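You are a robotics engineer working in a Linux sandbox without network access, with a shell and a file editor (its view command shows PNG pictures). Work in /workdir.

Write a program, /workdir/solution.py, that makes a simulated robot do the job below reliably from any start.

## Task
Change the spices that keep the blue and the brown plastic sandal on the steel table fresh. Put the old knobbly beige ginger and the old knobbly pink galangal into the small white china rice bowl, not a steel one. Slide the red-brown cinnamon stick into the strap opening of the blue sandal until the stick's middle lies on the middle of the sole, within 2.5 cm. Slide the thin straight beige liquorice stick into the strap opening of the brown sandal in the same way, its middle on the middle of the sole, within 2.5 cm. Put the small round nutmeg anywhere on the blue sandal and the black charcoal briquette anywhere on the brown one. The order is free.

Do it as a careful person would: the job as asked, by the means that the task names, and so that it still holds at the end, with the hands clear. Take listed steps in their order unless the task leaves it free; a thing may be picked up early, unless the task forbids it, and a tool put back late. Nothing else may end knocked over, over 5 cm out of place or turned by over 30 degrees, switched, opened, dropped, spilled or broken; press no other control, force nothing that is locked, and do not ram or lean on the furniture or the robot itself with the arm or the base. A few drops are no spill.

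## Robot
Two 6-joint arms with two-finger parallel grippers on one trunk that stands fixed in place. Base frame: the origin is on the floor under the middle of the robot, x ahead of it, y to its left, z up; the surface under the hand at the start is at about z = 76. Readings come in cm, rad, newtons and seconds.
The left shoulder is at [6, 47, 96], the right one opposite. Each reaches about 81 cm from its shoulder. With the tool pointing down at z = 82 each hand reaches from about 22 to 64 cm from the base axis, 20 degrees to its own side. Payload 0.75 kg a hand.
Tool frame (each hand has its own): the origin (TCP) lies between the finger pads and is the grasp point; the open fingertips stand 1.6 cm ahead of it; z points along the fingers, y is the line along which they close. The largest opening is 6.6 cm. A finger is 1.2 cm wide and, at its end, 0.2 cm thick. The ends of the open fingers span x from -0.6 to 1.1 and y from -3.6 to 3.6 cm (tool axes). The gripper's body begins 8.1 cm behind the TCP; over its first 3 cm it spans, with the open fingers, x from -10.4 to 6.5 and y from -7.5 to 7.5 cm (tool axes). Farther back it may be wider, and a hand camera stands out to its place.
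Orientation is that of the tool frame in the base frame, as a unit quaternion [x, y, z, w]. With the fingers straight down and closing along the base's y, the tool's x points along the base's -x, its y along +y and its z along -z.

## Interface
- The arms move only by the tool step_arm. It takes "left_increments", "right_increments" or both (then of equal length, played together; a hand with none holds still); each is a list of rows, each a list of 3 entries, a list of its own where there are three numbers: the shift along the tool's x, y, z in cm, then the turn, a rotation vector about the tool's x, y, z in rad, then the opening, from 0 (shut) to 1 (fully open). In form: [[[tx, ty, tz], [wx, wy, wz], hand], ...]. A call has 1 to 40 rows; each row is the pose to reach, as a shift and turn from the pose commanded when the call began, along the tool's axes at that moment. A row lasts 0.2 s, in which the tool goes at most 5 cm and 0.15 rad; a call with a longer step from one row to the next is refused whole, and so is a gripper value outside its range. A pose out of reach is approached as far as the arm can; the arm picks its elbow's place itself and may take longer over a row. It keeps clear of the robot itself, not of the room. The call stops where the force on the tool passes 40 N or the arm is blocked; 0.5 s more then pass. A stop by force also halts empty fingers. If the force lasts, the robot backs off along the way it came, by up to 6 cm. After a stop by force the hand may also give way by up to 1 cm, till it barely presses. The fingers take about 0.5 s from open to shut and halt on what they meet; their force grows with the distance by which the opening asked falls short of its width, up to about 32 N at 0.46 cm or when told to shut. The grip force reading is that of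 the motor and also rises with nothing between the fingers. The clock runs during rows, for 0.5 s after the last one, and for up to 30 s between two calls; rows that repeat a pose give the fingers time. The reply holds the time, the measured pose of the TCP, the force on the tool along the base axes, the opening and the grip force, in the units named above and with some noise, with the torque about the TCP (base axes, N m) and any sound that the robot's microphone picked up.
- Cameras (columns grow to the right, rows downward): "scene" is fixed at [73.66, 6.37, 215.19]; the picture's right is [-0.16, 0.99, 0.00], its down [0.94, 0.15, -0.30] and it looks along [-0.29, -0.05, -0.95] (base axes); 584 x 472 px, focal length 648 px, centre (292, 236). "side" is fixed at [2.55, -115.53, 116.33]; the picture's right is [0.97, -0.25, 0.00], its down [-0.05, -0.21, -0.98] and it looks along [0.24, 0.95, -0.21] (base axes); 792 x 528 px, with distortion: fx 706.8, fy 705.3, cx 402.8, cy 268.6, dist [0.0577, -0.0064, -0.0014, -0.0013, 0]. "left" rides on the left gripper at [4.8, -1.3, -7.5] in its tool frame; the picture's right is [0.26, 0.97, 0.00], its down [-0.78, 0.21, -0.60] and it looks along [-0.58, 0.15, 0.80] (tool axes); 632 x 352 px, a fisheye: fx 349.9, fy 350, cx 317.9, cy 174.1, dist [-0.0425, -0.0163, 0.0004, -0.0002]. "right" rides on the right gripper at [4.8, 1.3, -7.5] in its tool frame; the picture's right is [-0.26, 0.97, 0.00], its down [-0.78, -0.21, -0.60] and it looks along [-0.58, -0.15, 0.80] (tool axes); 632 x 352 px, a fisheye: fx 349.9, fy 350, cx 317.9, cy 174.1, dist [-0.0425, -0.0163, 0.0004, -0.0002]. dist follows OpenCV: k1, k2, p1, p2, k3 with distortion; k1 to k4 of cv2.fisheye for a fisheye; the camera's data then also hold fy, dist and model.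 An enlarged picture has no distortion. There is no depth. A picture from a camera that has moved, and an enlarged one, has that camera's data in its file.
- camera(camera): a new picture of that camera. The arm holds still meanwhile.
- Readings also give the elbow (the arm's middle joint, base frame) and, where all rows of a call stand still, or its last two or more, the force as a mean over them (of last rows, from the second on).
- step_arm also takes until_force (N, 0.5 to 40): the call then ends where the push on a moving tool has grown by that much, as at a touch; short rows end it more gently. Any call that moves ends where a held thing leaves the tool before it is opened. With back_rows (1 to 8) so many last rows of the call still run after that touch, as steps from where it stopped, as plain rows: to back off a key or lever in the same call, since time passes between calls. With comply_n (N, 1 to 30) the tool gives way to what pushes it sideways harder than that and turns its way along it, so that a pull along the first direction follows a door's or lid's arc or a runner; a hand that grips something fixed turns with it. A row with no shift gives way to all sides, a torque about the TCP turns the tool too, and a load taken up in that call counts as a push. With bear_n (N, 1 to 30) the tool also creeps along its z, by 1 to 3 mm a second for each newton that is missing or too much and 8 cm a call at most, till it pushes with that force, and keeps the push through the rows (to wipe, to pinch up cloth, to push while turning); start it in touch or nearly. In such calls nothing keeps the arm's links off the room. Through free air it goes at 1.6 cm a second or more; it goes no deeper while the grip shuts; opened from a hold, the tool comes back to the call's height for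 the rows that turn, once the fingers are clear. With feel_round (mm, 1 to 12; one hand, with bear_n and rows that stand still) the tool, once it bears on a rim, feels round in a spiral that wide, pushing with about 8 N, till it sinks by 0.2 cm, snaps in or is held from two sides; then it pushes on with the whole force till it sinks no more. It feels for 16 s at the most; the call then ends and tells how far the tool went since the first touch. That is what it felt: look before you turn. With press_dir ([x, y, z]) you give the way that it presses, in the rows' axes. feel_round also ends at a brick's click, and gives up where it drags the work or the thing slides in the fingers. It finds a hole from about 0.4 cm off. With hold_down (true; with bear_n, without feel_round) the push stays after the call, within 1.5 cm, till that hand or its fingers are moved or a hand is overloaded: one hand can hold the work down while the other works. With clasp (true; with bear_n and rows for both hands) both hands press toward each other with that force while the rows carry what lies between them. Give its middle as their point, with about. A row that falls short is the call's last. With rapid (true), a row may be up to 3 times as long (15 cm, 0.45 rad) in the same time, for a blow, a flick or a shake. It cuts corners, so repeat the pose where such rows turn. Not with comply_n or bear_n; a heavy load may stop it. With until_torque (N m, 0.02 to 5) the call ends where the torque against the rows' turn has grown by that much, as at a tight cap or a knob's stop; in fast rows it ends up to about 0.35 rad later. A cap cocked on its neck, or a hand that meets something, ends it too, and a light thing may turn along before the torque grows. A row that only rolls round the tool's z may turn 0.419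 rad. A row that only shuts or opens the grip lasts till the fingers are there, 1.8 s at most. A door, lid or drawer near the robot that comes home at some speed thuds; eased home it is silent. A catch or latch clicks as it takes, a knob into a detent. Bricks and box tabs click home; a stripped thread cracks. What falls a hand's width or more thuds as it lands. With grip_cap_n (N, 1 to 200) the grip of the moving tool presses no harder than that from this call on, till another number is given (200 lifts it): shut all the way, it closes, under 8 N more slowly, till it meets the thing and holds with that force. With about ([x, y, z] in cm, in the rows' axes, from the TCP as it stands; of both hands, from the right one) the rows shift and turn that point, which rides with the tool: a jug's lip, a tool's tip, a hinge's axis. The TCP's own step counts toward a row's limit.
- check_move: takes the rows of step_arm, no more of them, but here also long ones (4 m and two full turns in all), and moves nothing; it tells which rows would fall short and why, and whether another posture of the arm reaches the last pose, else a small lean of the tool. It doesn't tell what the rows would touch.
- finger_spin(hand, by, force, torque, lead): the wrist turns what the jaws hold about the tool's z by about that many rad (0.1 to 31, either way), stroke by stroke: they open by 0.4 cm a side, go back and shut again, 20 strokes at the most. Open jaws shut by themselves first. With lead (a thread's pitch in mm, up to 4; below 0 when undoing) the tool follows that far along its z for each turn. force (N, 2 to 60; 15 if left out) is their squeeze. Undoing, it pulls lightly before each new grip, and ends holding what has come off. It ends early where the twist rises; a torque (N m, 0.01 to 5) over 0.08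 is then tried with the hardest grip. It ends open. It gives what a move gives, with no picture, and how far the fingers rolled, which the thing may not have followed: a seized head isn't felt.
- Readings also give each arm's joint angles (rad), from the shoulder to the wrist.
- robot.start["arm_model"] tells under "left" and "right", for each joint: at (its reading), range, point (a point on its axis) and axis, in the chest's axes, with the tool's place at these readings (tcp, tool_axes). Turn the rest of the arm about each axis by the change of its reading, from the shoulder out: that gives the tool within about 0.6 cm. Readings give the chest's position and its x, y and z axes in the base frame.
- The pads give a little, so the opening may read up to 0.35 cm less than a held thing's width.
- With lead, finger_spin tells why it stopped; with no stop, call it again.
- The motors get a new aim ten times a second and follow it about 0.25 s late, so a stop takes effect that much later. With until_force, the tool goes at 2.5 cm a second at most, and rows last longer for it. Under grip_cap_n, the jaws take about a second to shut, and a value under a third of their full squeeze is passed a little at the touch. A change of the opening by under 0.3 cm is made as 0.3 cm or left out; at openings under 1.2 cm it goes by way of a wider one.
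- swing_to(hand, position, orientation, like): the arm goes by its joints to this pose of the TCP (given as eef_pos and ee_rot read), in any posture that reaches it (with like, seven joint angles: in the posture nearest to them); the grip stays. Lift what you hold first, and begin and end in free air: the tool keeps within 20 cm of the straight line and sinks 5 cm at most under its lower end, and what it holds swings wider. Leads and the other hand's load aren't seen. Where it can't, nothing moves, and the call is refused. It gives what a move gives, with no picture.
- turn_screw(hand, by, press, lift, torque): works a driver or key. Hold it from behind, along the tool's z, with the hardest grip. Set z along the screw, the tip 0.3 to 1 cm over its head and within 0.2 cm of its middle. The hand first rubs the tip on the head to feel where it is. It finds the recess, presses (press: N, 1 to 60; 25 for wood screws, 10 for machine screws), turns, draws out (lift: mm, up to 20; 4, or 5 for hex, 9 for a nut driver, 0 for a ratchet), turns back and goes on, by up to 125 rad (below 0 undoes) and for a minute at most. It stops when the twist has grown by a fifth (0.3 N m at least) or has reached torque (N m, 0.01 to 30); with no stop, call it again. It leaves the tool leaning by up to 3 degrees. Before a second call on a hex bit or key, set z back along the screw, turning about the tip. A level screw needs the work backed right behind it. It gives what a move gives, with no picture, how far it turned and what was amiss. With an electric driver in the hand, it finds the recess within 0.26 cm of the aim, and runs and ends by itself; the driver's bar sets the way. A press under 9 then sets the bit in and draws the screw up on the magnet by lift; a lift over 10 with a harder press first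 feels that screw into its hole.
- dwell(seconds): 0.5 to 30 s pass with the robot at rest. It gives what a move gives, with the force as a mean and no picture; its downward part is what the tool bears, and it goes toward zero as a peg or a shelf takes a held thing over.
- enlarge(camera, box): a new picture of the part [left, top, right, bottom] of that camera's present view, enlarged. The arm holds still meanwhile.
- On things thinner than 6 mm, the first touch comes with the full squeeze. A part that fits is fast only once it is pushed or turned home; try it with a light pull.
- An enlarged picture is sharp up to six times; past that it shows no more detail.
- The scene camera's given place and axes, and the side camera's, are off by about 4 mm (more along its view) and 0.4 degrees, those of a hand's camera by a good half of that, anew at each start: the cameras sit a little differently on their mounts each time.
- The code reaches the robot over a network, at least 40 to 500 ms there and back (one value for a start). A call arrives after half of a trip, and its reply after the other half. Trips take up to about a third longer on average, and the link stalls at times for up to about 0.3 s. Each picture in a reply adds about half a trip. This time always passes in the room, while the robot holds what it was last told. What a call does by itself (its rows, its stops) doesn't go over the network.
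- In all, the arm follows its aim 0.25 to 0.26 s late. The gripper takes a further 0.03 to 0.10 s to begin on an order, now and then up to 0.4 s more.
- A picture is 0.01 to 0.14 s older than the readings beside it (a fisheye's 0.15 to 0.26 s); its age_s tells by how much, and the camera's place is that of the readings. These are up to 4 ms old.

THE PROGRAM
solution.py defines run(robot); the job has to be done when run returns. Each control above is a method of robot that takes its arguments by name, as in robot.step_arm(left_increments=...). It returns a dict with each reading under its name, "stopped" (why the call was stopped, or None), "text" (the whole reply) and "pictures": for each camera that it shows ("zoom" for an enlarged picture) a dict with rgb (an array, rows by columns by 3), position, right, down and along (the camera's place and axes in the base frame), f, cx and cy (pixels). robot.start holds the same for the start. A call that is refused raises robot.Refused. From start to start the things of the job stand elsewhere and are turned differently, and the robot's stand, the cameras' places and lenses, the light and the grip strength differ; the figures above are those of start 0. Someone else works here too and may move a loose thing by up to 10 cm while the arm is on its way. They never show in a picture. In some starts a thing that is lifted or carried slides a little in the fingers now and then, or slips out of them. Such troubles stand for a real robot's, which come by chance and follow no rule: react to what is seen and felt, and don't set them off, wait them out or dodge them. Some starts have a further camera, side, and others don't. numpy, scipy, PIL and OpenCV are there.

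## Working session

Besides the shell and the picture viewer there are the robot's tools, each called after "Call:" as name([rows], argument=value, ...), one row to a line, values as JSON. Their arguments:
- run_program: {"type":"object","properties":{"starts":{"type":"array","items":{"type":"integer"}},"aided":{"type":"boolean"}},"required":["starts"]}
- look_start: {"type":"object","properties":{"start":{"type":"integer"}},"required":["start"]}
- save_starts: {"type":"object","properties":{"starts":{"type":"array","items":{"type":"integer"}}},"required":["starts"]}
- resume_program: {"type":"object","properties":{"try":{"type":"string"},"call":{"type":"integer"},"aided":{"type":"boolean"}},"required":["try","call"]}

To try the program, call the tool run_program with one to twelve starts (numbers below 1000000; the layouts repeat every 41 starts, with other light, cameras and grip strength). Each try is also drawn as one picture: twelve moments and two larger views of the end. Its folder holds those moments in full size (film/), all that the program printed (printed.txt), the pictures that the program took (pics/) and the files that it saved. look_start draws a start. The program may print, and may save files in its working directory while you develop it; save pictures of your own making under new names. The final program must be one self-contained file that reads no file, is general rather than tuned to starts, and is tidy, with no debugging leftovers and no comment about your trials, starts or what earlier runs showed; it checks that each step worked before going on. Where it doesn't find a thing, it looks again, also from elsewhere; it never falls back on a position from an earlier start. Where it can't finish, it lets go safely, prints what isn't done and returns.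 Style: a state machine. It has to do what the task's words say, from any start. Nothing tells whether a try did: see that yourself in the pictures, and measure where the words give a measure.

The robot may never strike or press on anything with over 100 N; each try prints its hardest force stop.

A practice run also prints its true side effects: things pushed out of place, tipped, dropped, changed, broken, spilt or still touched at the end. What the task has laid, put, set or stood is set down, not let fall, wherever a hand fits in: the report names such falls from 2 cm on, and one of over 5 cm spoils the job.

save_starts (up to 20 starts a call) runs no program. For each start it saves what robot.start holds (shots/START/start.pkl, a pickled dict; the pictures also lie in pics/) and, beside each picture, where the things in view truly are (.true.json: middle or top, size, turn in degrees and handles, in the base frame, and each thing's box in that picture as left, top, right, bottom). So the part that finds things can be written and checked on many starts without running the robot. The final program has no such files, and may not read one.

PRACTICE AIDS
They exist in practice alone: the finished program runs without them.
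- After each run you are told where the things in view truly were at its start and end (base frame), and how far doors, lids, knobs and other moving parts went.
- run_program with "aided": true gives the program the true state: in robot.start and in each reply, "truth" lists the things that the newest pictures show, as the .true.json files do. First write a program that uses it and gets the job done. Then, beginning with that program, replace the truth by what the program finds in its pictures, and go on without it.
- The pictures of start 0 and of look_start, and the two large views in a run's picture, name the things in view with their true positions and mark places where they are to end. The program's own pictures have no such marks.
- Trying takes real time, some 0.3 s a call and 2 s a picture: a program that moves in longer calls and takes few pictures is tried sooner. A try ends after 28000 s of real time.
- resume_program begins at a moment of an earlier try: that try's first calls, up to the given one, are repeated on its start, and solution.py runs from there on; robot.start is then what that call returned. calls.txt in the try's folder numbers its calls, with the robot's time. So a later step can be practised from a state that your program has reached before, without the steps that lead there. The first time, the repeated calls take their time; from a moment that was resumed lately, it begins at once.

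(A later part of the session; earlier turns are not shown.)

```bash
cd /workdir; cat src/p1_core.py src/p2_space.py
```

```text
"""Change the spices on the blue and the brown sandal.

The program is a state machine (class Job).  It surveys the table with the scene camera, chooses
a thing that is not yet where it belongs, plans a grasp and a way that keep clear of the two
machines, aims with the hand's camera, carries the thing, sets it down and surveys again, until
the pictures show that all six things are in place.  Lengths are in cm, angles in rad.
"""
import copy
import enum
import itertools
from dataclasses import dataclass, replace

import cv2
import numpy as np
from scipy import ndimage
from scipy.optimize import least_squares
from scipy.spatial.transform import Rotation

# ------------------------------------------------------------------------------------------------
# The things of the job and their shapes
# ------------------------------------------------------------------------------------------------

TABLE = 76.0
SOLE = TABLE + 1.8
BOWL_RIM = TABLE + 5.6
BOWL_WALL = np.array([(0, 0.5), (2.3, 0.6), (3.7, 1.7), (4.7, 3.5), (5.15, 5.5)])  # radius, height
HALF_SOLE = np.array([(-12.7, 2.1), (-12.2, 3.05), (-11.0, 3.55), (0, 4.5), (3, 4.7), (7, 4.5),
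                      (10, 4.2), (11.5, 3.3), (12.45, 1.8), (12.8, 0.3)])  # along, half width
STRAP_FROM, STRAP_TO, STRAP_HEIGHT = 1.1, 7.1, 4.2

ROOTS = ("galangal", "ginger")
STICKS = ("liquorice", "cinnamon")
SANDALS = ("blue sandal", "brown sandal")
GOAL = {"galangal": "bowl", "ginger": "bowl", "liquorice": "brown sandal", "cinnamon": "blue sandal",
        "nutmeg": "blue sandal", "charcoal": "brown sandal"}


@dataclass(frozen=True)
class Shape:
    """Size of a thing that is carried, and how the fingers treat it."""
    length: float
    width: float
    height: float
    openings: tuple
    squeeze: float


SHAPES = {"ginger": Shape(7.1, 2.2, 2.1, (5.8, 5.0), 14),
          "galangal": Shape(6.1, 2.3, 2.3, (5.4, 4.4), 14),
          "cinnamon": Shape(8.0, 1.4, 1.0, (4.2, 3.0), 11),
          "liquorice": Shape(7.1, 1.0, 0.9, (4.0, 2.8), 11),
          "nutmeg": Shape(2.6, 2.0, 1.9, (4.8, 3.8), 11),
          "charcoal": Shape(4.0, 3.5, 9.0, (6.6, 5.8), 16)}
FALLEN_CHARCOAL = Shape(9.0, 4.0, 3.5, (6.6, 6.0), 16)


@dataclass(frozen=True)
class Thing:
    """Where a thing lies: its middle, its heading and the height of what it rests on.

    A thing that is only expected there, and was not seen there yet, is not `sure`."""
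    name: str
    x: float
    y: float
    yaw: float = 0.0
    floor: float = TABLE
    fallen: bool = False
    sure: bool = True

    @property
    def shape(self):
        return FALLEN_CHARCOAL if self.fallen else SHAPES[self.name]

    @property
    def upright(self):
        return self.name == "charcoal" and not self.fallen

    @property
    def xy(self):
        return np.array([self.x, self.y])

    @property
    def centre(self):
        return np.array([self.x, self.y, self.floor + self.shape.height / 2])

    @property
    def axis(self):
        return np.array([np.cos(self.yaw), np.sin(self.yaw), 0.0])

    def to_local(self, xy):
        """Along and across this thing, from its middle."""
        return (np.asarray(xy)[..., :2] - self.xy) @ turn(2, self.yaw)[:2, :2]

    def to_world(self, along, across=0.0):
        return self.xy + turn(2, self.yaw)[:2, :2] @ (along, across)

    def balls(self):
        """Spheres (x, y, z, radius) about the middle that fill the thing."""
        s = self.shape
        if self.upright:
            return np.array([(0, 0, z, 2.0) for z in np.linspace(-2.6, 2.6, 4)])
        radius = s.width / 2
        reach = s.length / 2 - radius
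        return np.array([(x, 0, 0, radius) for x in np.linspace(-reach, reach, 5)])


# ------------------------------------------------------------------------------------------------
# Geometry and the arms
# ------------------------------------------------------------------------------------------------

UP = np.array([0.0, 0.0, 1.0])
FINGERS_DOWN = np.diag([-1.0, 1.0, -1.0])
FULL_OPENING = 6.6
FINGER_TIP, FINGER_MIDDLE = 1.6, 0.25  # the tips' z and the pads' x in the tool frame
JOINTS = [0, 1, 3, 4, 5, 6]


def turn(axis, angle):
    """Rotation matrices about x, y or z for an angle or an array of them."""
    angle = np.asarray(angle, float)
    i, j = (axis + 1) % 3, (axis + 2) % 3
    out = np.zeros(angle.shape + (3, 3))
    out[..., axis, axis] = 1
    out[..., i, i] = out[..., j, j] = np.cos(angle)
    out[..., j, i] = np.sin(angle)
    out[..., i, j] = -np.sin(angle)
    return out


def apply(rot, vec):
    return (rot @ np.asarray(vec, float)[..., None])[..., 0]


def rotvec(rot):
    return Rotation.from_matrix(rot).as_rotvec()


def norm(vec):
    return np.linalg.norm(vec, axis=-1)


def wrap(angle, period=2 * np.pi):
    return (angle + period / 2) % period - period / 2


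def combinations(*choices):
    """One array for each list of choices; together they run through all combinations."""
    return np.array(list(itertools.product(*choices)), float).T


def finger_balls():
    """Spheres of one finger, with y counted from its pad; the first six are its tip."""
    levels = [(1.35, 0.6, 0.25), (0.55, 0.9, 0.35), (-0.6, 1.35, 0.55), (-2.0, 1.85, 0.8),
              (-3.5, 2.4, 1.1), (-5.0, 3.0, 1.4), (-6.8, 2.4, 1.6)]
    return np.array([(FINGER_MIDDLE * (z > -3) + side * (half - r), r, z, r)
                     for z, half, r in levels for side in (-1, 1)])


class Arm:
    """Kinematics of one arm and the spheres that stand for it in collision checks."""

    FINGER = finger_balls()
    TIPS = 12
    LINKS = [(0.0, 4.0), (0.12, 3.7), (0.24, 3.7), (0.36, 3.6), (0.5, 3.0), (0.66, 3.0), (0.82, 3.2),
             (1.0, 4.2)]  # from the wrist to the elbow: share of the way, radius

    def __init__(self, name, start):
        model = start["arm_model"][name]
        points = np.array(model["point"])[JOINTS] + start["chest position"]
        axes = np.array(model["axis"])[JOINTS]
        self.name = name
        self.sign = np.sign(axes[0, 2])
        self.shoulder = points[1]
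        self.upper, self.fore = norm(points[2] - points[1]), norm(points[4] - points[2])
        self.hand = norm(np.array(model["tcp"]) + start["chest position"] - points[4])
        self.kink = np.arccos((points[2, 2] - points[1, 2]) / self.upper) - model["at"][1]
        if (points[2] - points[1])[:2] @ (points[4] - points[1])[:2] < 0:
            self.kink = -self.kink - 2 * model["at"][1]
        self.low, self.high = np.array(model["range"])[JOINTS].T + np.array([[0.03], [-0.03]])
        self.low[2], self.low[4] = self.kink + 0.3, 0.25  # neither stretched nor a straight wrist
        body = [(x, y, -8.7, 2.0) for x in (-1.6, 1.6) for y in np.linspace(-6, 6, 6)]
        body += [(5.5, 1.4 * self.sign, -8.4, 1.4), (0, 0, -11.5, 3.2), (0, 0, -15.3, 3.7),
                 (-5, 0, -12, 2.1), (-8.6, 0.7, -11.3, 2.7), (-8.6, -0.7, -11.3, 2.7)]
        self.body = np.array(body)

    def frames(self, q):
        """TCP, tool axes, elbow and wrist for joint angles (..., 6)."""
        q = np.asarray(q, float)
        waist = turn(2, self.sign * q[..., 0])
        elbow = self.shoulder + self.upper * (waist @ turn(1, q[..., 1] + self.kink))[..., 2]
        rot = waist @ turn(1, q[..., 1] + q[..., 2])
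        wrist = elbow + self.fore * rot[..., 2]
        rot = rot @ turn(2, self.sign * q[..., 3]) @ turn(1, q[..., 4]) @ turn(2, self.sign * q[..., 5])
        return wrist + self.hand * rot[..., 2], rot, elbow, wrist

    def pose(self, q):
        return self.frames(q)[:2]

    def solve(self, pos, rot):
        """Joint angles for tool poses, elbow up, and whether they lie in the working range."""
        w = pos - self.hand * rot[..., 2] - self.shoulder
        out = np.hypot(w[..., 0], w[..., 1])
        cosine = (out ** 2 + w[..., 2] ** 2 - self.upper ** 2 - self.fore ** 2) / (2 * self.upper * self.fore)
        bend = np.arccos(np.clip(cosine, -1, 1))
        lean = np.arctan2(out, w[..., 2]) - np.arctan2(self.fore * np.sin(bend),
                                                       self.upper + self.fore * np.cos(bend))
        waist = np.arctan2(w[..., 1], w[..., 0])
        m = np.swapaxes(turn(2, waist) @ turn(1, lean + bend), -1, -2) @ rot
        q = np.stack([self.sign * waist, lean - self.kink, bend + self.kink,
                      self.sign * np.arctan2(m[..., 1, 2], m[..., 0, 2]),
                      np.arccos(np.clip(m[..., 2, 2], -1, 1)),
                      self.sign * np.arctan2(m[..., 2, 1], -m[..., 2, 0])], -1)
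        return q, np.all((q >= self.low) & (q <= self.high), -1)

    def strain(self, q):
        """A cost that grows near full stretch, a straight wrist and the joints' stops."""
        room = np.minimum(q - self.low, self.high - q)
        return np.maximum(0, 1 - room / (0.2, 0.12, 0.38, 0.6, 0.4, 0.35)) ** 2 @ (1, 1, 4, 1, 1, 1)

    def balls(self, q, opening, load=None):
        """Centres (n, k, 3) and radii: finger tips, load, rest of the hand, arm."""
        pos, rot, elbow, wrist = self.frames(q)
        fingers = np.repeat(self.FINGER, 2, 0)
        sides = np.resize([1.0, -1.0], len(fingers))
        parts = [fingers[:self.TIPS], np.zeros((0, 4)) if load is None else load, fingers[self.TIPS:], self.body]
        balls = np.concatenate(parts)
        side = np.concatenate([sides[:self.TIPS], np.zeros(len(parts[1])), sides[self.TIPS:],
                               np.zeros(len(self.body))])
        local = np.repeat(balls[None, :, :3], len(pos), 0)
        moved = side != 0
        local[:, moved, 1] = side[moved] * (balls[moved, 1] + np.reshape(opening, (-1, 1)) / 2)
        share, radius = np.array(self.LINKS).T
        fore = wrist[:, None] + share[:, None] * (elbow - wrist)[:, None]
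        upper = elbow[:, None] + np.array([[0.2], [0.4]]) * (self.shoulder - elbow)[:, None]
        centres = np.concatenate([pos[:, None] + local @ np.swapaxes(rot, 1, 2), fore, upper], 1)
        return centres, np.concatenate([balls[:, 3], radius, (4.0, 4.0)])

    def self_clearance(self, q):
        """Distance of the hand's camera mount from the forearm."""
        pos, rot, elbow, wrist = self.frames(q)
        mount = pos + apply(rot, self.body[-1, :3] * (1, 0, 1)) - wrist
        line = (elbow - wrist) / self.fore
        along = np.clip((mount * line).sum(-1), 0, self.fore)
        return norm(mount - along[..., None] * line) - 6.5


# ------------------------------------------------------------------------------------------------
# Free space
# ------------------------------------------------------------------------------------------------

WHEEL_HEIGHT, WHEEL_RADIUS = TABLE + 28.5, 17.0

# Parts of the machines, in x and y from the wheel's middle or the shaver's spindle, z above the table.
# Boxes: two corners.  Rods: two ends and a radius.  Discs: middle, axis, radius, half thickness.
PRESS = {"boxes": [((-15, 1.7, 0), (9.5, 23.7, 1.7)), ((-5.2, 4.2, 0), (5.2, 21.4, 36)),
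                   ((-26.5, 8.2, 23.5), (30, 17.2, 27.3)), ((-16, 8.5, 0), (-5, 17, 11.5))],
         "rods": [((0, 0, 11.5), (0, -6.1, 11.5), 1.4), ((-5, 5, 14), (-18, 8.7, 24), 0.6),
                  ((-5, 20.5, 14), (-18, 16.7, 24), 0.6)],
         "discs": [((0, 0, 28.5), 1, 18.0, 1.1)]}
SHAVER = {"boxes": [((-12, -10.8, 0), (12, 10.8, 1.7)), ((-1.5, -13, 37), (9, 8, 44)),
                    ((-11, -70, 0), (25, -20, 32))],
          "rods": [((0, 0, 30), (0, 0, 48), 1.3), ((-3, 0, 47), (3, 0, 47), 3.0),
                   ((6.5, 9.3, 0), (6.5, 9.3, 17), 1.7), ((6.5, 9.3, 17), (6.5, 6.5, 24), 1.7),
                   ((6.5, 6.5, 24), (6.5, 6.5, 42), 1.9), ((6.5, -8, 0), (6.5, -8, 42), 3.0),
                   ((0, -13, 29), (0, -22, 29), 2.0)],
          "discs": [((-1.5, 0, 7), 2, 8.8, 2.0), ((-1.5, 0, 3.5), 2, 7.3, 1.5), ((0, 0, 19.1), 2, 5.7, 3.6),
                    ((0, 0, 30.5), 2, 4.2, 1.0), ((0, -13.4, 40), 1, 13.0, 1.3)]}
PLATFORM = ((-30, -62, -10), (18, 62, 7.5))
SHAVER_FROM_WHEEL, TABLE_EDGE_FROM_WHEEL = np.array([-3.0, -59.3]), 35.0


def outside(*gaps):
    """Signed distance from a shape whose extent along each of its axes is passed by these gaps."""
    widest = gaps[0]
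    for gap in gaps[1:]:
        widest = np.maximum(widest, gap)
    return np.sqrt(sum(np.maximum(gap, 0) ** 2 for gap in gaps)) + np.minimum(widest, 0)


def segment_distance(coords, a, b):
    a, line = np.asarray(a, float), np.subtract(b, a)
    share = np.clip(sum((c - s) * d for c, s, d in zip(coords, a, line)) / max(line @ line, 1e-9), 0, 1)
    return np.sqrt(sum((c - s - share * d) ** 2 for c, s, d in zip(coords, a, line)))


def sandal_frame(sandal, x, y):
    c, s = np.cos(sandal.yaw), np.sin(sandal.yaw)
    return c * (x - sandal.x) + s * (y - sandal.y), c * (y - sandal.y) - s * (x - sandal.x)


def sole_gap(sandal, x, y):
    """How far a point lies outside the sole's outline; below zero on the sole."""
    along, across = sandal_frame(sandal, x, y)
    return np.maximum(np.abs(along) - 12.75, np.abs(across) - np.interp(along, *HALF_SOLE[:-2].T))


class Space:
    """A grid of the distance to the nearest obstacle; table and soles are reckoned apart."""

    ORIGIN, SIZE, STEP, RANGE = np.array([4.0, -82.0, TABLE - 1]), (84, 160, 62), 0.7, 8.0

    def __init__(self, grid=None):
        shape = tuple(int(s / self.STEP) for s in self.SIZE)
        self.grid = np.full(shape, self.RANGE, np.float32) if grid is None else grid.copy()
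        self.sandals = []

    def stamp(self, low, high, distance, margin=0.0):
        first = np.maximum(((np.asarray(low) - self.RANGE - self.ORIGIN) / self.STEP).astype(int), 0)
        last = np.minimum(((np.asarray(high) + self.RANGE - self.ORIGIN) / self.STEP).astype(int) + 1,
                          self.grid.shape)
        if np.all(last > first):
            coords = np.ix_(*[(o + self.STEP * np.arange(a, b)).astype(np.float32)
                              for o, a, b in zip(self.ORIGIN, first, last)])
            part = self.grid[tuple(slice(a, b) for a, b in zip(first, last))]
            np.minimum(part, distance(*coords) - margin, out=part, casting="unsafe")

    def add_box(self, low, high, margin):
        self.stamp(low, high, lambda *c: outside(*[np.maximum(a - v, v - b) for v, a, b in zip(c, low, high)]),
                   margin)

    def add_rod(self, a, b, radius, margin=0.0):
        self.stamp(np.minimum(a, b) - radius, np.maximum(a, b) + radius,
                   lambda *c: segment_distance(c, a, b) - radius, margin)

    def add_disc(self, centre, axis, radius, half, margin):
        def distance(*coords):
            offs = [v - c for v, c in zip(coords, centre)]
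            along = offs.pop(axis)
            return outside(np.hypot(*offs) - radius, np.abs(along) - half)
        extent = np.where(np.arange(3) == axis, half, radius)
        self.stamp(centre - extent, centre + extent, distance, margin)

    def add_machine(self, parts, xy, margin=0.6):
        base = np.array([xy[0], xy[1], TABLE])
        for low, high in parts.get("boxes", ()):
            self.add_box(base + low, base + high, margin)
        for a, b, radius in parts.get("rods", ()):
            self.add_rod(base + a, base + b, radius, margin)
        for centre, axis, radius, half in parts.get("discs", ()):
            self.add_disc(base + centre, axis, radius, half, margin)

    def add_thing(self, thing):
        base = np.array([thing.x, thing.y, TABLE])
        if thing.name in SANDALS:
            def strap(x, y, z):
                along, across = sandal_frame(thing, x, y)
                arch = outside(np.abs(across) - 2.3, z - (SOLE + STRAP_HEIGHT - 2.5)) - 2.5
                return outside(arch, np.maximum(STRAP_FROM - along, along - STRAP_TO))
            self.stamp(base - (9, 9, 0), base + (9, 9, 6), strap, 0.1)
            self.sandals.append(thing)
        elif thing.name == "bowl":
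            def wall(x, y, z):
                coords = np.hypot(x - thing.x, y - thing.y), z - TABLE
                return np.min([segment_distance(coords, a, b) for a, b in zip(BOWL_WALL, BOWL_WALL[1:])], 0)
            self.stamp(base - (5.4, 5.4, 0), base + (5.4, 5.4, 5.6), wall, 0.25)
        elif thing.upright:
            self.add_disc(thing.centre, 2, 2.0, 4.5, 0.5)
        else:
            balls = thing.balls()
            reach = balls[-1, 0] * thing.axis
            self.add_rod(thing.centre - reach, thing.centre + reach, balls[0, 3], 0.1)

    def add_arm(self, arm, q):
        centres, radii = arm.balls(q[None], FULL_OPENING)
        for centre, radius in zip(centres[0], radii):
            if radius > 1:
                self.add_rod(centre, centre, radius, 2.0)
        self.add_rod(arm.shoulder, arm.frames(q)[2], 4.0, 2.0)

    def distance(self, points):
        index = np.moveaxis((points - self.ORIGIN) / self.STEP, -1, 0)
        return ndimage.map_coordinates(self.grid, index, order=1, mode="nearest")

    def sight_is_free(self, points, eyes):
        """Whether nothing stands between these points and eyes, leaving out the points' first 3 cm."""
        rays = eyes - points
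        length = norm(rays)[..., None]
        return np.all([self.distance(points + rays * np.minimum(way / length, 1)) > 0 for way in np.arange(3, 50, 2.5)], 0)

    def sole_distance(self, points):
        x, y, z = np.moveaxis(points, -1, 0)
        return np.min([outside(sole_gap(s, x, y), z - SOLE) for s in self.sandals]
                      + [np.full(x.shape, self.RANGE)], 0)

    def clearance(self, arm, q, opening, load=None, floor=None):
        """The least room round the arm; finger tips and load may touch what is no higher than floor."""
        points, radii = arm.balls(np.atleast_2d(q), opening, load)
        table, soles = points[..., 2] - TABLE, self.sole_distance(points)
        if floor is not None:
            low = arm.TIPS + (0 if load is None else len(load))
            table[:, :low] = self.RANGE
            if floor > TABLE + 1:
                soles[:, :low] = self.RANGE
        room = (np.minimum(self.distance(points), np.minimum(table, soles)) - radii).min(1)
        return np.minimum(room, 3 * arm.self_clearance(np.atleast_2d(q)))


# ------------------------------------------------------------------------------------------------
# Ways through free space
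# ------------------------------------------------------------------------------------------------

JOINT_SWEEP = np.array([55, 55, 40, 20, 20, 11])  # about how far the hand goes for 1 rad of each joint
TRAVEL_HEIGHT = TABLE + 16


def joint_line(a, b, step=1.2):
    return np.linspace(a, b, int(norm((b - a) * JOINT_SWEEP) / step) + 2)


class Wayfinder:
    """Finds a way in joint space: up, across and down if that is free, else by two random trees."""

    def __init__(self, space, arm, opening, load=None):
        self.arm = arm
        self.room = lambda q: space.clearance(arm, q, opening, load)
        self.rng = np.random.default_rng(0)

    def rise(self, q):
        """Joint angles that take the hand from q toward the travel height, as far as it is free."""
        pos, rot = self.arm.pose(q)
        best, best_gain = q[None], 0.0
        inward = (self.arm.shoulder - pos) * (1, 1, 0) / norm((self.arm.shoulder - pos)[:2])
        for way in (UP, UP - rot[:, 2], UP + inward, -rot[:, 2], 0.5 * UP + inward):
            points = pos + np.arange(13)[:, None] * way / norm(way)
            qs, ok = self.arm.solve(points, rot)
            room = self.room(qs)
            ok &= (room >= np.minimum(room[0] - 0.1, 2.5)) & (points[:, 2] <= TRAVEL_HEIGHT + 1)
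            ok[1:] &= np.abs(np.diff(qs, axis=0)).max(1) < 0.3
            ok[0] = True
            count = len(ok) if ok.all() else int(np.argmin(ok))
            gain = points[count - 1, 2] - pos[2] + 2 * (min(room[count - 1], 3) - min(room[0], 3))
            gain += 4 * (self.arm.strain(qs[0]) - self.arm.strain(qs[:count]).mean())
            if gain > best_gain + 0.5:
                best, best_gain = np.vstack([q, qs[1:count]]), gain
        return best

    def find(self, start, goal):
        """Joint angles from start to goal in small steps, or None."""
        out, back = self.rise(start), self.rise(goal)
        for margin, rounds in ((3.0, 150), (1.8, 300), (0.7, 600)):
            middle = self.connect(out[-1], back[-1], margin, rounds)
            if middle is not None:
                corners = np.vstack([out[:-1], middle, back[-2::-1]]) if len(back) > 1 \
                    else np.vstack([out[:-1], middle])
                return np.vstack([start] + [joint_line(a, b, 0.5)[1:] for a, b in zip(corners, corners[1:])])
        return None

    def connect(self, start, goal, margin, rounds):
        ends = np.array([start, goal])
        end_room = self.room(ends) - 0.15
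        end_pos = self.arm.pose(ends)[0]
        lowest = min(end_pos[:, 2].min(), TRAVEL_HEIGHT) - (3.5 - margin) * 2

        def free(a, b):
            """The part of the line from a toward b that is free."""
            qs = joint_line(a, b)
            away = norm((qs[:, None] - ends) * JOINT_SWEEP)
            need = np.minimum(margin, (end_room + 0.1 * np.maximum(away - 2, 0)).min(1))
            ok = (self.room(qs) >= need) & (self.arm.pose(qs)[0][:, 2] >= lowest)
            return qs if ok.all() else qs[:max(int(np.argmin(ok)) - 1, 0)]

        def joined(a, b):
            part = free(a, b)
            return len(part) > 0 and np.allclose(part[-1], b)

        if joined(start, goal):
            return ends
        low = np.maximum(ends.min(0) - (0.3, 0.7, 0.2, 0.6, 0.5, 1.0), self.arm.low)
        high = np.minimum(ends.max(0) + (0.3, 0.1, 0.8, 0.6, 0.5, 1.0), self.arm.high)
        low[2] = max(low[2], 0.9)
        high[2] = max(high[2], 1.4)
        trees = [([start], [0]), ([goal], [0])]
        for count in range(rounds):
            aim = self.rng.uniform(low, high)
            for second, (nodes, parents) in enumerate(trees[::1 if count % 2 else -1]):
                near = int(np.argmin(norm((np.array(nodes) - aim) * JOINT_SWEEP)))
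                part = free(nodes[near], aim)
                if len(part) < 2:
                    break
                nodes.append(part[-1])
                parents.append(near)
                if second and np.allclose(part[-1], aim):
                    return self.shorten(self.branch(*trees[0])[::-1] + self.branch(*trees[1])[1:], joined)
                aim = part[-1]
        return None

    @staticmethod
    def branch(nodes, parents):
        index = [len(nodes) - 1]
        while index[-1]:
            index.append(parents[index[-1]])
        return [nodes[i] for i in index]

    def shorten(self, corners, joined):
        path = np.vstack([corners[0]] + [joint_line(a, b, 4.0)[1:] for a, b in zip(corners, corners[1:])])
        for _ in range(60):
            i, j = np.sort(self.rng.integers(len(path), size=2))
            if j > i + 1 and joined(path[i], path[j]):
                path = np.vstack([path[:i], joint_line(path[i], path[j], 4.0), path[j + 1:]])
        return path
```

```bash
cd /workdir; cat src/p3_plan.py src/p4_hand.py
```

```text
# ------------------------------------------------------------------------------------------------
# Grasps and places
# ------------------------------------------------------------------------------------------------

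class Batch:
    """A dataclass of arrays with one row for each candidate."""

    def take(self, index):
        return replace(self, **{k: v[index] for k, v in vars(self).items() if isinstance(v, np.ndarray)})


@dataclass
class Grasps(Batch):
    """Tool poses in the frame of the thing as it lies in the hand.

    On the table that frame is the thing's own, turned by `spin`; the shutting fingers turn it further
    by `skew` about `anchor`.  `way_out` leads from the grasp to where the hand hovers."""
    spin: np.ndarray
    skew: np.ndarray
    anchor: np.ndarray
    pos: np.ndarray
    rot: np.ndarray
    way_out: np.ndarray
    opening: np.ndarray
    cost: np.ndarray

    def route(self, thing):
        """TCP points (..., 3, 3) and tool axes from the grasp on this thing out to the hover."""
        heading = turn(2, thing.yaw + self.spin + self.skew)
        pos = thing.centre + apply(turn(2, thing.yaw + self.spin), self.anchor) + apply(heading, self.pos - self.anchor)
        points = pos[..., None, :] + apply(heading[..., None, :, :], self.way_out)
        return points, np.broadcast_to((heading @ self.rot)[..., None, :, :], points.shape + (3,))

    def load(self, thing):
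        """The thing's spheres in the tool frame, for a single grasp."""
        balls = thing.balls()
        return np.column_stack([(balls[:, :3] - self.pos) @ self.rot, balls[:, 3]])


@dataclass
class Places(Batch):
    """Poses in which a thing may be let go: its middle, its axes and the height of what bears it.

    A stick comes in along `slide`, from where its nose is still clear of the strap, and may start
    with its nose raised by `nose_up`."""
    pos: np.ndarray
    rot: np.ndarray
    cost: np.ndarray
    floor: float
    slide: np.ndarray = None
    nose_up: np.ndarray = None

    def moved(self, before, after):
        """A single place, carried along with its goal from one pose to another."""
        rot = turn(2, wrap(after.yaw - before.yaw))
        pos = np.append(after.xy, 0) + rot @ (self.pos - np.append(before.xy, 0))
        return replace(self, pos=pos, rot=rot @ self.rot, slide=None if self.slide is None else rot @ self.slide)

    def expected(self, thing, others):
        """The thing as it should lie after being let go at a single place."""
        thing = replace(thing, x=self.pos[0], y=self.pos[1], yaw=np.arctan2(self.rot[1, 0], self.rot[0, 0]), sure=False)
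        return replace(thing, floor=floor_under(thing, others))

    def route(self, thing, grasp):
        """TCP points and tool axes from the place out to the hover, for a single grasp."""
        rot = self.rot @ grasp.rot
        pos = self.pos + apply(self.rot, grasp.pos)
        sunk = self.floor + tip_depth(rot, release_opening(thing)) - 0.25 - pos[..., 2]
        pos = pos + np.maximum(sunk, 0)[..., None] * UP
        if self.slide is None:
            points = pos[..., None, :] + way_out(rot, 1.5 if thing.name not in ROOTS else 2.5)
            return points, np.broadcast_to(rot[..., None, :, :], points.shape + (3,))
        across = np.cross(self.slide, UP)
        raised = Rotation.from_rotvec(across * (self.nose_up / norm(across))[..., None]).as_matrix()
        grip = apply(self.rot, grasp.anchor - grasp.pos)
        start = pos + grip - apply(raised, grip) - self.slide
        return (np.stack([pos, pos + 0.6 * UP, start + 0.8 * UP, start + 5 * UP], -2),
                np.stack([rot, rot, raised @ rot, raised @ rot], -3))


def way_out(rot, lift, level=0.0):
    """Offsets of the TCP: none, up by lift, then back along the tool (or level, as that goes to 1)."""
    back = -rot[..., 2] * (1 - np.multiply.outer(level, 0.8 * UP))
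    up = np.broadcast_to(np.multiply.outer(lift, UP), back.shape)
    return np.stack([0 * up, up, up + 4.5 * back / norm(back)[..., None]], -2)


def tip_depth(rot, opening):
    """How far the lowest corner of the finger tips lies under the TCP."""
    down = -rot[..., 2, :]
    return (down[..., 0] * FINGER_MIDDLE + 0.6 * np.abs(down[..., 0]) + down[..., 2] * FINGER_TIP
            + (opening / 2 + 0.2) * np.abs(down[..., 1]))


def release_opening(thing):
    return min(thing.shape.width + (2.2 if thing.name in ROOTS else 1.5), FULL_OPENING)


def sample(wide, count, *ranges):
    """Values for some parameters, each given as (usual values, widest range or list of values)."""
    if not wide:
        return combinations(*[usual for usual, _ in ranges])
    rng = np.random.default_rng(1)
    return np.array([rng.choice(span, count) if isinstance(span, list) else rng.uniform(*span, count)
                     for _, span in ranges], float)


def grasps_for(thing, wide):
    """The usual grasps of a thing, or a wide choice for tight spots."""
    s, rad, count = thing.shape, np.radians, 40000
    none, half_turns = ((0,), [0]), ((0, 180), [0, 180])
    any_turn, openings = (range(0, 360, 15), (0, 360)), (s.openings, (s.openings[1] - 0.4, FULL_OPENING))
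    if thing.name in STICKS:
        end = -s.length / 2
        ranges = (half_turns, none, half_turns, (range(-50, 51, 10), list(range(-50, 51, 4))), ((0, -8, 8), [0, -8, 8]),
                  (s.openings, list(s.openings)), ((end + 1.3,), [end + 1.3, end + 1.0]), none)
        depth, gap, least_bite, count = 1.25, 0.0, 0.18, 3000
    elif thing.upright:
        ranges = (any_turn, none, none, (range(-70, 71, 10), (-88, 88)), ((0,), (-12, 12)),
                  openings, none, ((2.6,), (0, 3)))
        depth, gap, least_bite = 0.3, 0.0, -np.inf
    elif thing.name == "nutmeg":
        ranges = (any_turn, none, none, (range(-40, 41, 10), (-55, 55)), ((0, -8, 8), (-15, 15)),
                  (s.openings, (3.2, 4.8)), none, none)
        depth, gap, least_bite = 0.7, 0.1, 0.3
    else:
        ranges = (half_turns, ((0, -12, 12, -24, 24), (-48, 48)), none, (range(-60, 61, 10), (-72, 72)),
                  ((0, -8, 8), (-18, 18)), openings, ((0,), (1.2 - s.length / 2, s.length / 2 - 1.2)), none)
        depth, gap, least_bite = 0.7, 0.15, 0.3
    spin, skew, flip, pitch, roll, opening, along, height, low = sample(wide, count, *ranges, ((0,), [0, 0, 1]))
    spin, skew, flip, pitch, roll = rad([spin, skew, flip, pitch, roll])
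    anchor = np.stack([along, 0 * along, height], 1)
    rot = turn(0, roll) @ turn(1, pitch) @ FINGERS_DOWN @ turn(2, flip)
    pos = anchor - apply(rot, (FINGER_MIDDLE, 0, depth))
    sunk = gap + tip_depth(rot, opening) - pos[:, 2] - s.height / 2
    pos += ((sunk if thing.name in STICKS else np.maximum(sunk, 0)) / np.cos(roll))[:, None] * turn(0, roll)[..., 2]
    flat = turn(0, -roll)
    bite = tip_depth(flat @ rot, 0 * opening) - apply(flat, pos)[:, 2]
    pads = np.array([(FINGER_MIDDLE + side * (0.6 + 0.36 * back), y, FINGER_TIP - back)
                     for side in (-1, 0, 1) for y in (-0.5, 0.5) for back in (0, 1, 2, 3)])
    pads = pads * np.stack([np.ones_like(opening), opening, np.ones_like(opening)], 1)[:, None]
    pads = anchor[:, None] + apply(turn(2, skew)[:, None], (pos - anchor)[:, None] + apply(rot[:, None], pads))
    balls = thing.balls()
    play = segment_distance(np.moveaxis(pads, -1, 0), balls[0, :3], balls[-1, :3]).min(1) - balls[0, 3]
    cost = 1.2 * pitch ** 2 + 20 * roll ** 2 + 4 * skew ** 2 + 0.3 * (flip > 0) + 0.3 * low
    cost += 2.5 * np.maximum(min(1.4, (s.openings[0] - 2 * balls[0, 3]) / 2) - play, 0) ** 2
    cost += 0.6 * np.maximum(s.openings[0] - opening, 0) / (s.openings[0] - s.openings[1])
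    if thing.name in STICKS:
        cost += 2 * (1.3 - s.length / 2 - along)
    elif thing.upright:
        cost += 0.5 * np.abs(wrap(spin, np.pi / 3)) + 0.3 * np.abs(height - 2.6)
    else:
        cost += 0.5 * along ** 2 + 0.5 * wrap(spin, np.pi) ** 2
    grasps = Grasps(spin, skew, anchor, pos, rot, way_out(rot, 1.5 - low, low), opening, cost)
    return grasps.take((bite >= least_bite) & (play > 0.25))


def places_for(thing, things, wide):
    """The poses that put a thing where the task wants it."""
    s, goal, rad = thing.shape, things[GOAL[thing.name]], np.radians
    if thing.name in ROOTS:
        yaw, roll, pitch = rad(combinations(range(0, 360, 15), (0, -20, 20), (0, -15, 15)))
        others = [things[n] for n in ROOTS if n != thing.name and n in things and in_bowl(things[n], goal)]
        height = TABLE + (4.7 if others else 3.0) + 2.5 * np.abs(pitch)
        pos = np.column_stack([np.tile(goal.xy, (len(yaw), 1)), height])
        return Places(pos, turn(2, yaw) @ turn(0, roll) @ turn(1, pitch), 3 * roll ** 2 + 10 * pitch ** 2, TABLE)
    if thing.name in STICKS:
        along, yaw, roll, nose_up, gap = sample(
            wide, 3000, ((0, -0.6), (-1.5, 0)), ((0, -10, 10), (-24, 24)), (range(-36, 37, 12), (-56, 56)),
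            ((0,), (0, 11)), ((1.6,), (0.6, 1.6)))
        yaw, roll, nose_up = rad([yaw, roll, nose_up])
        pos = np.append(goal.xy, SOLE + s.height / 2) + along[:, None] * goal.axis
        slide = (along + s.length / 2 - STRAP_FROM + gap)[:, None] * goal.axis
        cost = 1.6 * along ** 2 + 14 * yaw ** 2 + 4 * roll ** 2 + 20 * nose_up ** 2 + (1.6 - gap) ** 2
        return Places(pos, turn(2, goal.yaw + yaw) @ turn(0, roll), cost, SOLE, slide, nose_up)
    if thing.fallen:
        spots = [(-8.6, 0, 0, goal.yaw + rad(a)) for a in (90, 270, 70, 250, 110, 290)]
    else:
        spots = [(-8.4, 0, 0), (-7.4, 0, 0.4), (9.8, 0, 2.0 if thing.upright else 1.0)]
        if not thing.upright:
            spots += [(-6.2, 0, 0.6), (-4, 2.2, 1.5), (-4, -2.2, 1.5)]
        spots = [(*spot, rad(a)) for spot in spots for a in range(0, 360, 5 if wide else 15)]
    along, across, cost, yaw = np.array(spots).T
    pos = np.array([(*goal.to_world(a, b), SOLE + s.height / 2) for a, b in zip(along, across)])
    return Places(pos, turn(2, yaw), cost, SOLE)


def in_bowl(thing, bowl):
    return bowl is not None and thing.name in ROOTS and norm(thing.xy - bowl.xy) < 3.6


def floor_under(thing, things):
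    """The height of what bears a thing at this spot: the bowl, a sole or the table."""
    for other in things:
        if other.name == "bowl" and in_bowl(thing, other):
            return TABLE + 1.3
        if other.name in SANDALS and sole_gap(other, thing.x, thing.y) < 0:
            return SOLE
    return TABLE


@dataclass
class Plan:
    """One carry: which arm takes the thing how, and where it lets go."""
    arm: Arm
    grasp: Grasps
    place: Places
    cost: float
    is_stop: bool = False
    picked_at: int = 0  # the grasp's entry in the hand's trail


class Planner:
    """Chooses arm, grasp and place for a thing, with a stop on the table where one carry will not do."""

    STOP_COST, EASY = 4.0, 3.5

    def __init__(self, arms, spaces, things, table_edge, failed=()):
        self.arms, self.spaces, self.things, self.table_edge, self.failed = arms, spaces, things, table_edge, failed

    def reluctance(self, arm, thing, rots):
        """A cost for grasps like those that have failed on the thing where it lies."""
        return sum(2.5 * np.exp(-((rots - rot) ** 2).sum((1, 2)) / 0.5) for name, xy, rot in self.failed
                   if name == arm.name and norm(xy - thing.xy) < 3)

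    def route_cost(self, arm, route, opening, floor, cost, limit, load=None, loaded_from=0):
        """Adds the cost of each route to `cost`; infinite where out of reach, not free or over the limit."""
        q, ok = arm.solve(*route)
        cost = cost + arm.strain(q).max(1)
        alive = np.flatnonzero(ok.all(1) & (np.abs(np.diff(q, axis=1)).max((1, 2)) < 0.7) & (cost < limit))
        room, opening = np.full(len(q), np.inf), np.broadcast_to(opening, len(q))
        for i in range(q.shape[1]):
            if len(alive):
                room[alive] = np.minimum(room[alive], self.spaces[arm.name].clearance(
                    arm, q[alive, i], opening[alive], load if i >= loaded_from else None, floor))
                alive = alive[room[alive] > 0]
        out = np.full(len(q), np.inf)
        out[alive] = cost[alive] + 1.6 * np.maximum(1.8 - room[alive], 0) ** 2
        return out

    def best_place(self, arm, thing, grasp, places, limit=np.inf):
        """Cost and pose of the best of these places for one grasp."""
        places = places.take(places.cost < limit)
        if not len(places.cost):
            return np.inf, None
        route = places.route(thing, grasp)
        tilt = 0.5 * (1 + route[1][:, 0, 2, 2])
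        loaded_from = 3 if places.slide is not None else 2 if thing.name in ROOTS else 0
        cost = self.route_cost(arm, route, release_opening(thing), places.floor, places.cost + tilt, limit,
                               grasp.load(thing), loaded_from)
        index = int(np.argmin(cost))
        return cost[index], places.take(index)

    def direct(self, thing, places, wide, limit=np.inf):
        """The cheapest single carry under the limit, or None."""
        best, grasps = None, grasps_for(thing, wide)
        for arm in self.arms:
            if norm(places.pos[:, :2] - arm.shoulder[:2]).min() > arm.upper + arm.fore + arm.hand:
                continue
            route = grasps.route(thing)
            costs = self.route_cost(arm, route, grasps.opening, thing.floor,
                                    grasps.cost + self.reluctance(arm, thing, route[1][:, 0]), limit)
            tried = []
            for index in np.argsort(costs):
                grasp = grasps.take(index)
                if costs[index] >= limit or len(tried) > 80:
                    break
                key = np.append(grasp.rot[2], 0.1 * grasp.anchor)
                if any(norm(key - other) < 0.025 for other in tried):
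                    continue
                tried.append(key)
                cost, place = self.best_place(arm, thing, grasp, places, limit - costs[index])
                if costs[index] + cost < limit:
                    limit = costs[index] + cost
                    best = Plan(arm, grasp, place, limit)
        return best

    def to_goal(self, thing, limit=np.inf):
        best = self.direct(thing, places_for(thing, self.things, False), False, limit)
        if best is None or best.cost > self.EASY:
            best = self.direct(thing, places_for(thing, self.things, True), True,
                               best.cost if best else limit) or best
        return best

    def free_spots(self, thing):
        """Points of bare table, the roomiest and those nearest to both shoulders first."""
        x, y = combinations(np.arange(self.table_edge + 6, 56, 1.5), np.arange(-30, 31, 1.5))
        points = np.column_stack([x, y, np.full(len(x), TABLE + 1.5)])
        room = np.min([np.minimum(s.distance(points), s.sole_distance(points)) for s in self.spaces.values()], 0)
        far = np.max([norm(points - arm.shoulder) for arm in self.arms], 0)
        cost = np.where(room > 4.0, np.maximum(7 - room, 0) ** 2 + 0.5 * np.maximum(far - 58, 0), np.inf)
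        spots = []
        for index in np.argsort(cost):
            if np.isfinite(cost[index]) and all(norm(points[index, :2] - s) > 5 for s in spots):
                spots.append(points[index, :2])
        return [s for s in spots if norm(s - thing.xy) > 3][:4]

    def stops(self, thing):
        """Places on the table, each costed with the carry from there to the goal."""
        rows = []
        for spot in self.free_spots(thing):
            for yaw in np.radians((0, 45, 90, 135) if thing.shape.length > 5 else (0,)):
                stop = replace(thing, x=spot[0], y=spot[1], yaw=yaw, floor=TABLE)
                onward = self.direct(stop, places_for(stop, self.things, False), False)
                if onward is None and yaw == 0:
                    onward = self.to_goal(stop)
                if onward:
                    turns = np.radians(np.arange(0, 360, 180 if thing.shape.length > 5 else 15))
                    rows += [(*stop.centre, yaw + t, onward.cost + self.STOP_COST) for t in turns]
        rows = np.array(rows).reshape(-1, 5)
        return Places(rows[:, :3], turn(2, rows[:, 3]), rows[:, 4], TABLE)

    def plan(self, thing, may_stop=True):
        best = self.to_goal(thing)
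        if may_stop and (best is None or best.cost > self.STOP_COST + 1):
            stops = self.stops(thing)
            for wide in (False, True):
                if len(stops.cost) and (best is None or best.cost > self.STOP_COST + wide * self.EASY):
                    first = self.direct(thing, stops, wide, best.cost if best else np.inf)
                    best = replace(first, is_stop=True) if first else best
        return best


# ------------------------------------------------------------------------------------------------
# Moving a hand
# ------------------------------------------------------------------------------------------------

class Interrupted(Exception):
    """A move did not end as planned: something was in the way, or the load left the fingers."""

    @property
    def is_slip(self):
        return "left the tool" in str(self)


class Hand:
    """Moves one arm along joint paths.

    The joints are soft and have friction, so each is commanded beyond its aim by a lead, which is
    learnt from the readings for either direction.  `arm` and `offset` correct the readings by what
    the hand's camera has shown; commands go by the uncorrected arm."""

    LEAD = np.radians([[-0.15, -2.6, -0.88, -0.2, -0.3, -0.22], [0.15, -0.24, 0.05, 0.2, 0.15, 0.22]])
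    STRETCHED = 0.85  # the elbow's reading below which the arm is nearly straight

    def __init__(self, robot, name):
        self.robot, self.name = robot, name
        self.nominal = Arm(name, robot.start)
        self.correct(np.zeros(6), np.zeros(3))
        self.read(robot.start)
        self.command, self.learnt = self.reading, np.zeros((2, 6))
        self.opening, self.load = FULL_OPENING, None
        self.trail = [self.reading]

    def corrected_arm(self, offset, shift):
        arm = copy.copy(self.nominal)
        arm.shoulder, arm.low, arm.high = arm.shoulder + shift, arm.low + offset, arm.high + offset
        return arm

    def correct(self, offset, shift):
        self.offset, self.arm = offset, self.corrected_arm(offset, shift)

    def read(self, reply):
        self.reading = np.array(reply[f"{self.name}_joint angles"])[JOINTS]
        self.width = reply[f"{self.name}_gripper_width"]

    @property
    def q(self):
        return self.reading + self.offset

    @property
    def pose(self):
        return self.arm.pose(self.q)

    def leads(self, reading):
        """The leads at which each joint begins to turn backward and forward; the shoulder's grow with its load."""
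        pos, _, elbow, wrist = self.nominal.frames(reading)
        lever = norm((0.25 * elbow + 0.55 * wrist + 0.2 * pos - self.nominal.shoulder)[:2])
        return np.sort(self.LEAD * (1, 0.12 + lever / 45.5, 1, 1, 1, 1) + self.learnt, axis=0)

    def send(self, commands, **options):
        """Plays one row for each set of commanded joint angles."""
        origin, axes = self.nominal.pose(self.command)
        pos, rot = self.nominal.pose(commands)
        rows = [[shift.tolist(), twist.tolist(), float(self.opening / FULL_OPENING)]
                for shift, twist in zip((pos - origin) @ axes, rotvec(axes.T @ rot))]
        try:
            reply = self.robot.step_arm(**{f"{self.name}_increments": rows}, **options)
        except self.robot.Refused as refusal:
            raise Interrupted(f"move refused: {refusal}") from refusal
        self.read(reply)
        self.command = self.reading if reply["stopped"] else commands[-1]
        if reply["stopped"]:
            raise Interrupted(reply["stopped"])

    def align(self):
        """Sends the arm to where it already is, so that its commanded pose is known exactly."""
        command = self.reading + self.leads(self.reading).mean(0)
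        pos, rot = self.nominal.pose(command)
        try:
            self.read(self.robot.swing_to(hand=self.name, position=pos.tolist(), like=np.insert(command, 2, 0).tolist(),
                                          orientation=Rotation.from_matrix(rot).as_quat().tolist()))
            self.command = command
        except self.robot.Refused as refusal:
            print(f"the {self.name} arm keeps its commanded pose: {refusal}")

    def follow(self, path, pace=0.7, touching=False):
        """Goes through the joint angles of `path`; pace, one value or one for each, is in cm a row."""
        corners = np.vstack([self.reading, np.atleast_2d(path) - self.offset])
        lines = [joint_line(a, b, 0.25)[1:] for a, b in zip(corners, corners[1:])]
        aims = np.vstack(lines)
        paces = np.repeat(np.broadcast_to(pace, len(lines)), [len(line) for line in lines])
        stalls = 0
        while True:
            try:
                self.play(aims, paces)
                break
            except Interrupted as reason:
                reached = np.argmin(norm((aims - self.reading) * JOINT_SWEEP))
                self.trail.extend(aims[:reached])
                aims, paces = aims[reached:], np.maximum(paces[reached:], 1.3)
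                stalls = stalls + 1 if reached < 2 else 0
                if stalls > 3 or not self.is_friction(reason):
                    raise
        self.trail.extend(aims)
        if not touching:
            moved = aims[-1] - np.vstack([corners[0], aims])[-5:][0]
            share = np.where([moved < 0, moved > 0], 0.7, 0.25) * (np.abs(moved) > 0.003)
            self.learnt = np.clip(self.learnt + share * (aims[-1] - self.reading), -0.015, 0.015)

    def retrace(self, index):
        """Goes back along the hand's own trail to one of its entries."""
        way, self.trail = self.trail[index:], self.trail[:index + 1]
        self.follow(np.array(way[::-1]) + self.offset, 1.2)
        del self.trail[index + 1:]

    def is_friction(self, reason):
        """Near full stretch the joints' friction alone can read as a force that stops the arm."""
        return "force" in str(reason) and self.reading[2] < self.STRETCHED

    def play(self, aims, paces):
        """Adds the leads to the aims and sends them as evenly paced rows."""
        commands, before = [self.command], self.reading
        lead = np.clip(self.command - before, *self.leads(before))
        for aim in aims:
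            lead, before = np.clip(lead + 12 * (aim - before), *self.leads(aim)), aim
            commands.append(aim + lead)
        commands = np.array(commands)
        clock = np.append(0, np.cumsum(self.lengths(commands) / paces + 1e-6))
        ticks = np.append(np.linspace(0, clock[-1], int(clock[-1]) + 2)[1:], clock[-1])
        rows = np.column_stack([np.interp(ticks, clock, column) for column in commands.T])
        for part in np.array_split(rows, (len(rows) + 39) // 40):
            self.send(part)

    def lengths(self, q):
        """The length of each step of a joint path: the tool's shift, or its turn at 32 cm a rad."""
        pos, rot = self.nominal.pose(q)
        turned = norm(rotvec(np.swapaxes(rot[:-1], 1, 2) @ rot[1:]))
        return np.max([norm(np.diff(pos, axis=0)), 32 * turned, 25 * np.abs(np.diff(q, axis=0)).max(1)], 0)

    def miss(self, q):
        """How far the finger tips are from where these joint angles would put them."""
        (pos, rot), (aim_pos, aim_rot) = self.pose, self.arm.pose(q)
        return norm(pos - aim_pos) + 4 * norm(rotvec(rot.T @ aim_rot))

    def settle(self, q, tolerance=0.25):
        for _ in range(3):
            if self.miss(q) > tolerance:
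                self.follow(q)
        if self.miss(q) > tolerance + 1.0:
            raise Interrupted("the hand does not get to its aim")

    def line(self, points, rots):
        """Joint angles for straight moves of the tool through these poses."""
        path = [self.arm.solve(points[0], rots[0])[0][None]]
        for a, b, first, last in zip(points, points[1:], rots, rots[1:]):
            shares = np.linspace(0, 1, int(norm(b - a) / 0.7) + 2)[1:, None]
            turns = Rotation.from_rotvec(shares * rotvec(first.T @ last)).as_matrix()
            path.append(self.arm.solve(a + shares * (b - a), first @ turns)[0])
        return np.vstack(path)

    def touch_down(self, pos, rot, beyond):
        """Sinks to a pose and up to `beyond` cm further in small steps; at a touch it stops and eases off."""
        for count, height in enumerate(np.arange(0.25, -beyond - 0.01, -0.25)):
            before = self.pose[0][2]
            self.follow(self.arm.solve(pos + height * UP, rot)[0], 0.5, touching=True)
            now = self.pose[0][2]
            if now - pos[2] - height > 0.4 or (count and before - now < 0.1 and now - pos[2] - height > 0.12):
                self.follow(self.arm.solve(self.pose[0] + 0.08 * UP, self.pose[1])[0], touching=True)
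                return True
        return False

    def grip(self, opening, rows, **options):
        self.opening = min(opening, FULL_OPENING)
        try:
            self.send(np.tile(self.command, (rows, 1)), **options)
        except Interrupted as reason:
            if "force" not in str(reason):
                raise
            self.send(np.tile(self.command, (rows, 1)), **options)

    def open(self, opening):
        self.grip(opening, 2)

    def shut(self, force):
        self.grip(0.0, 4, grip_cap_n=force)
```

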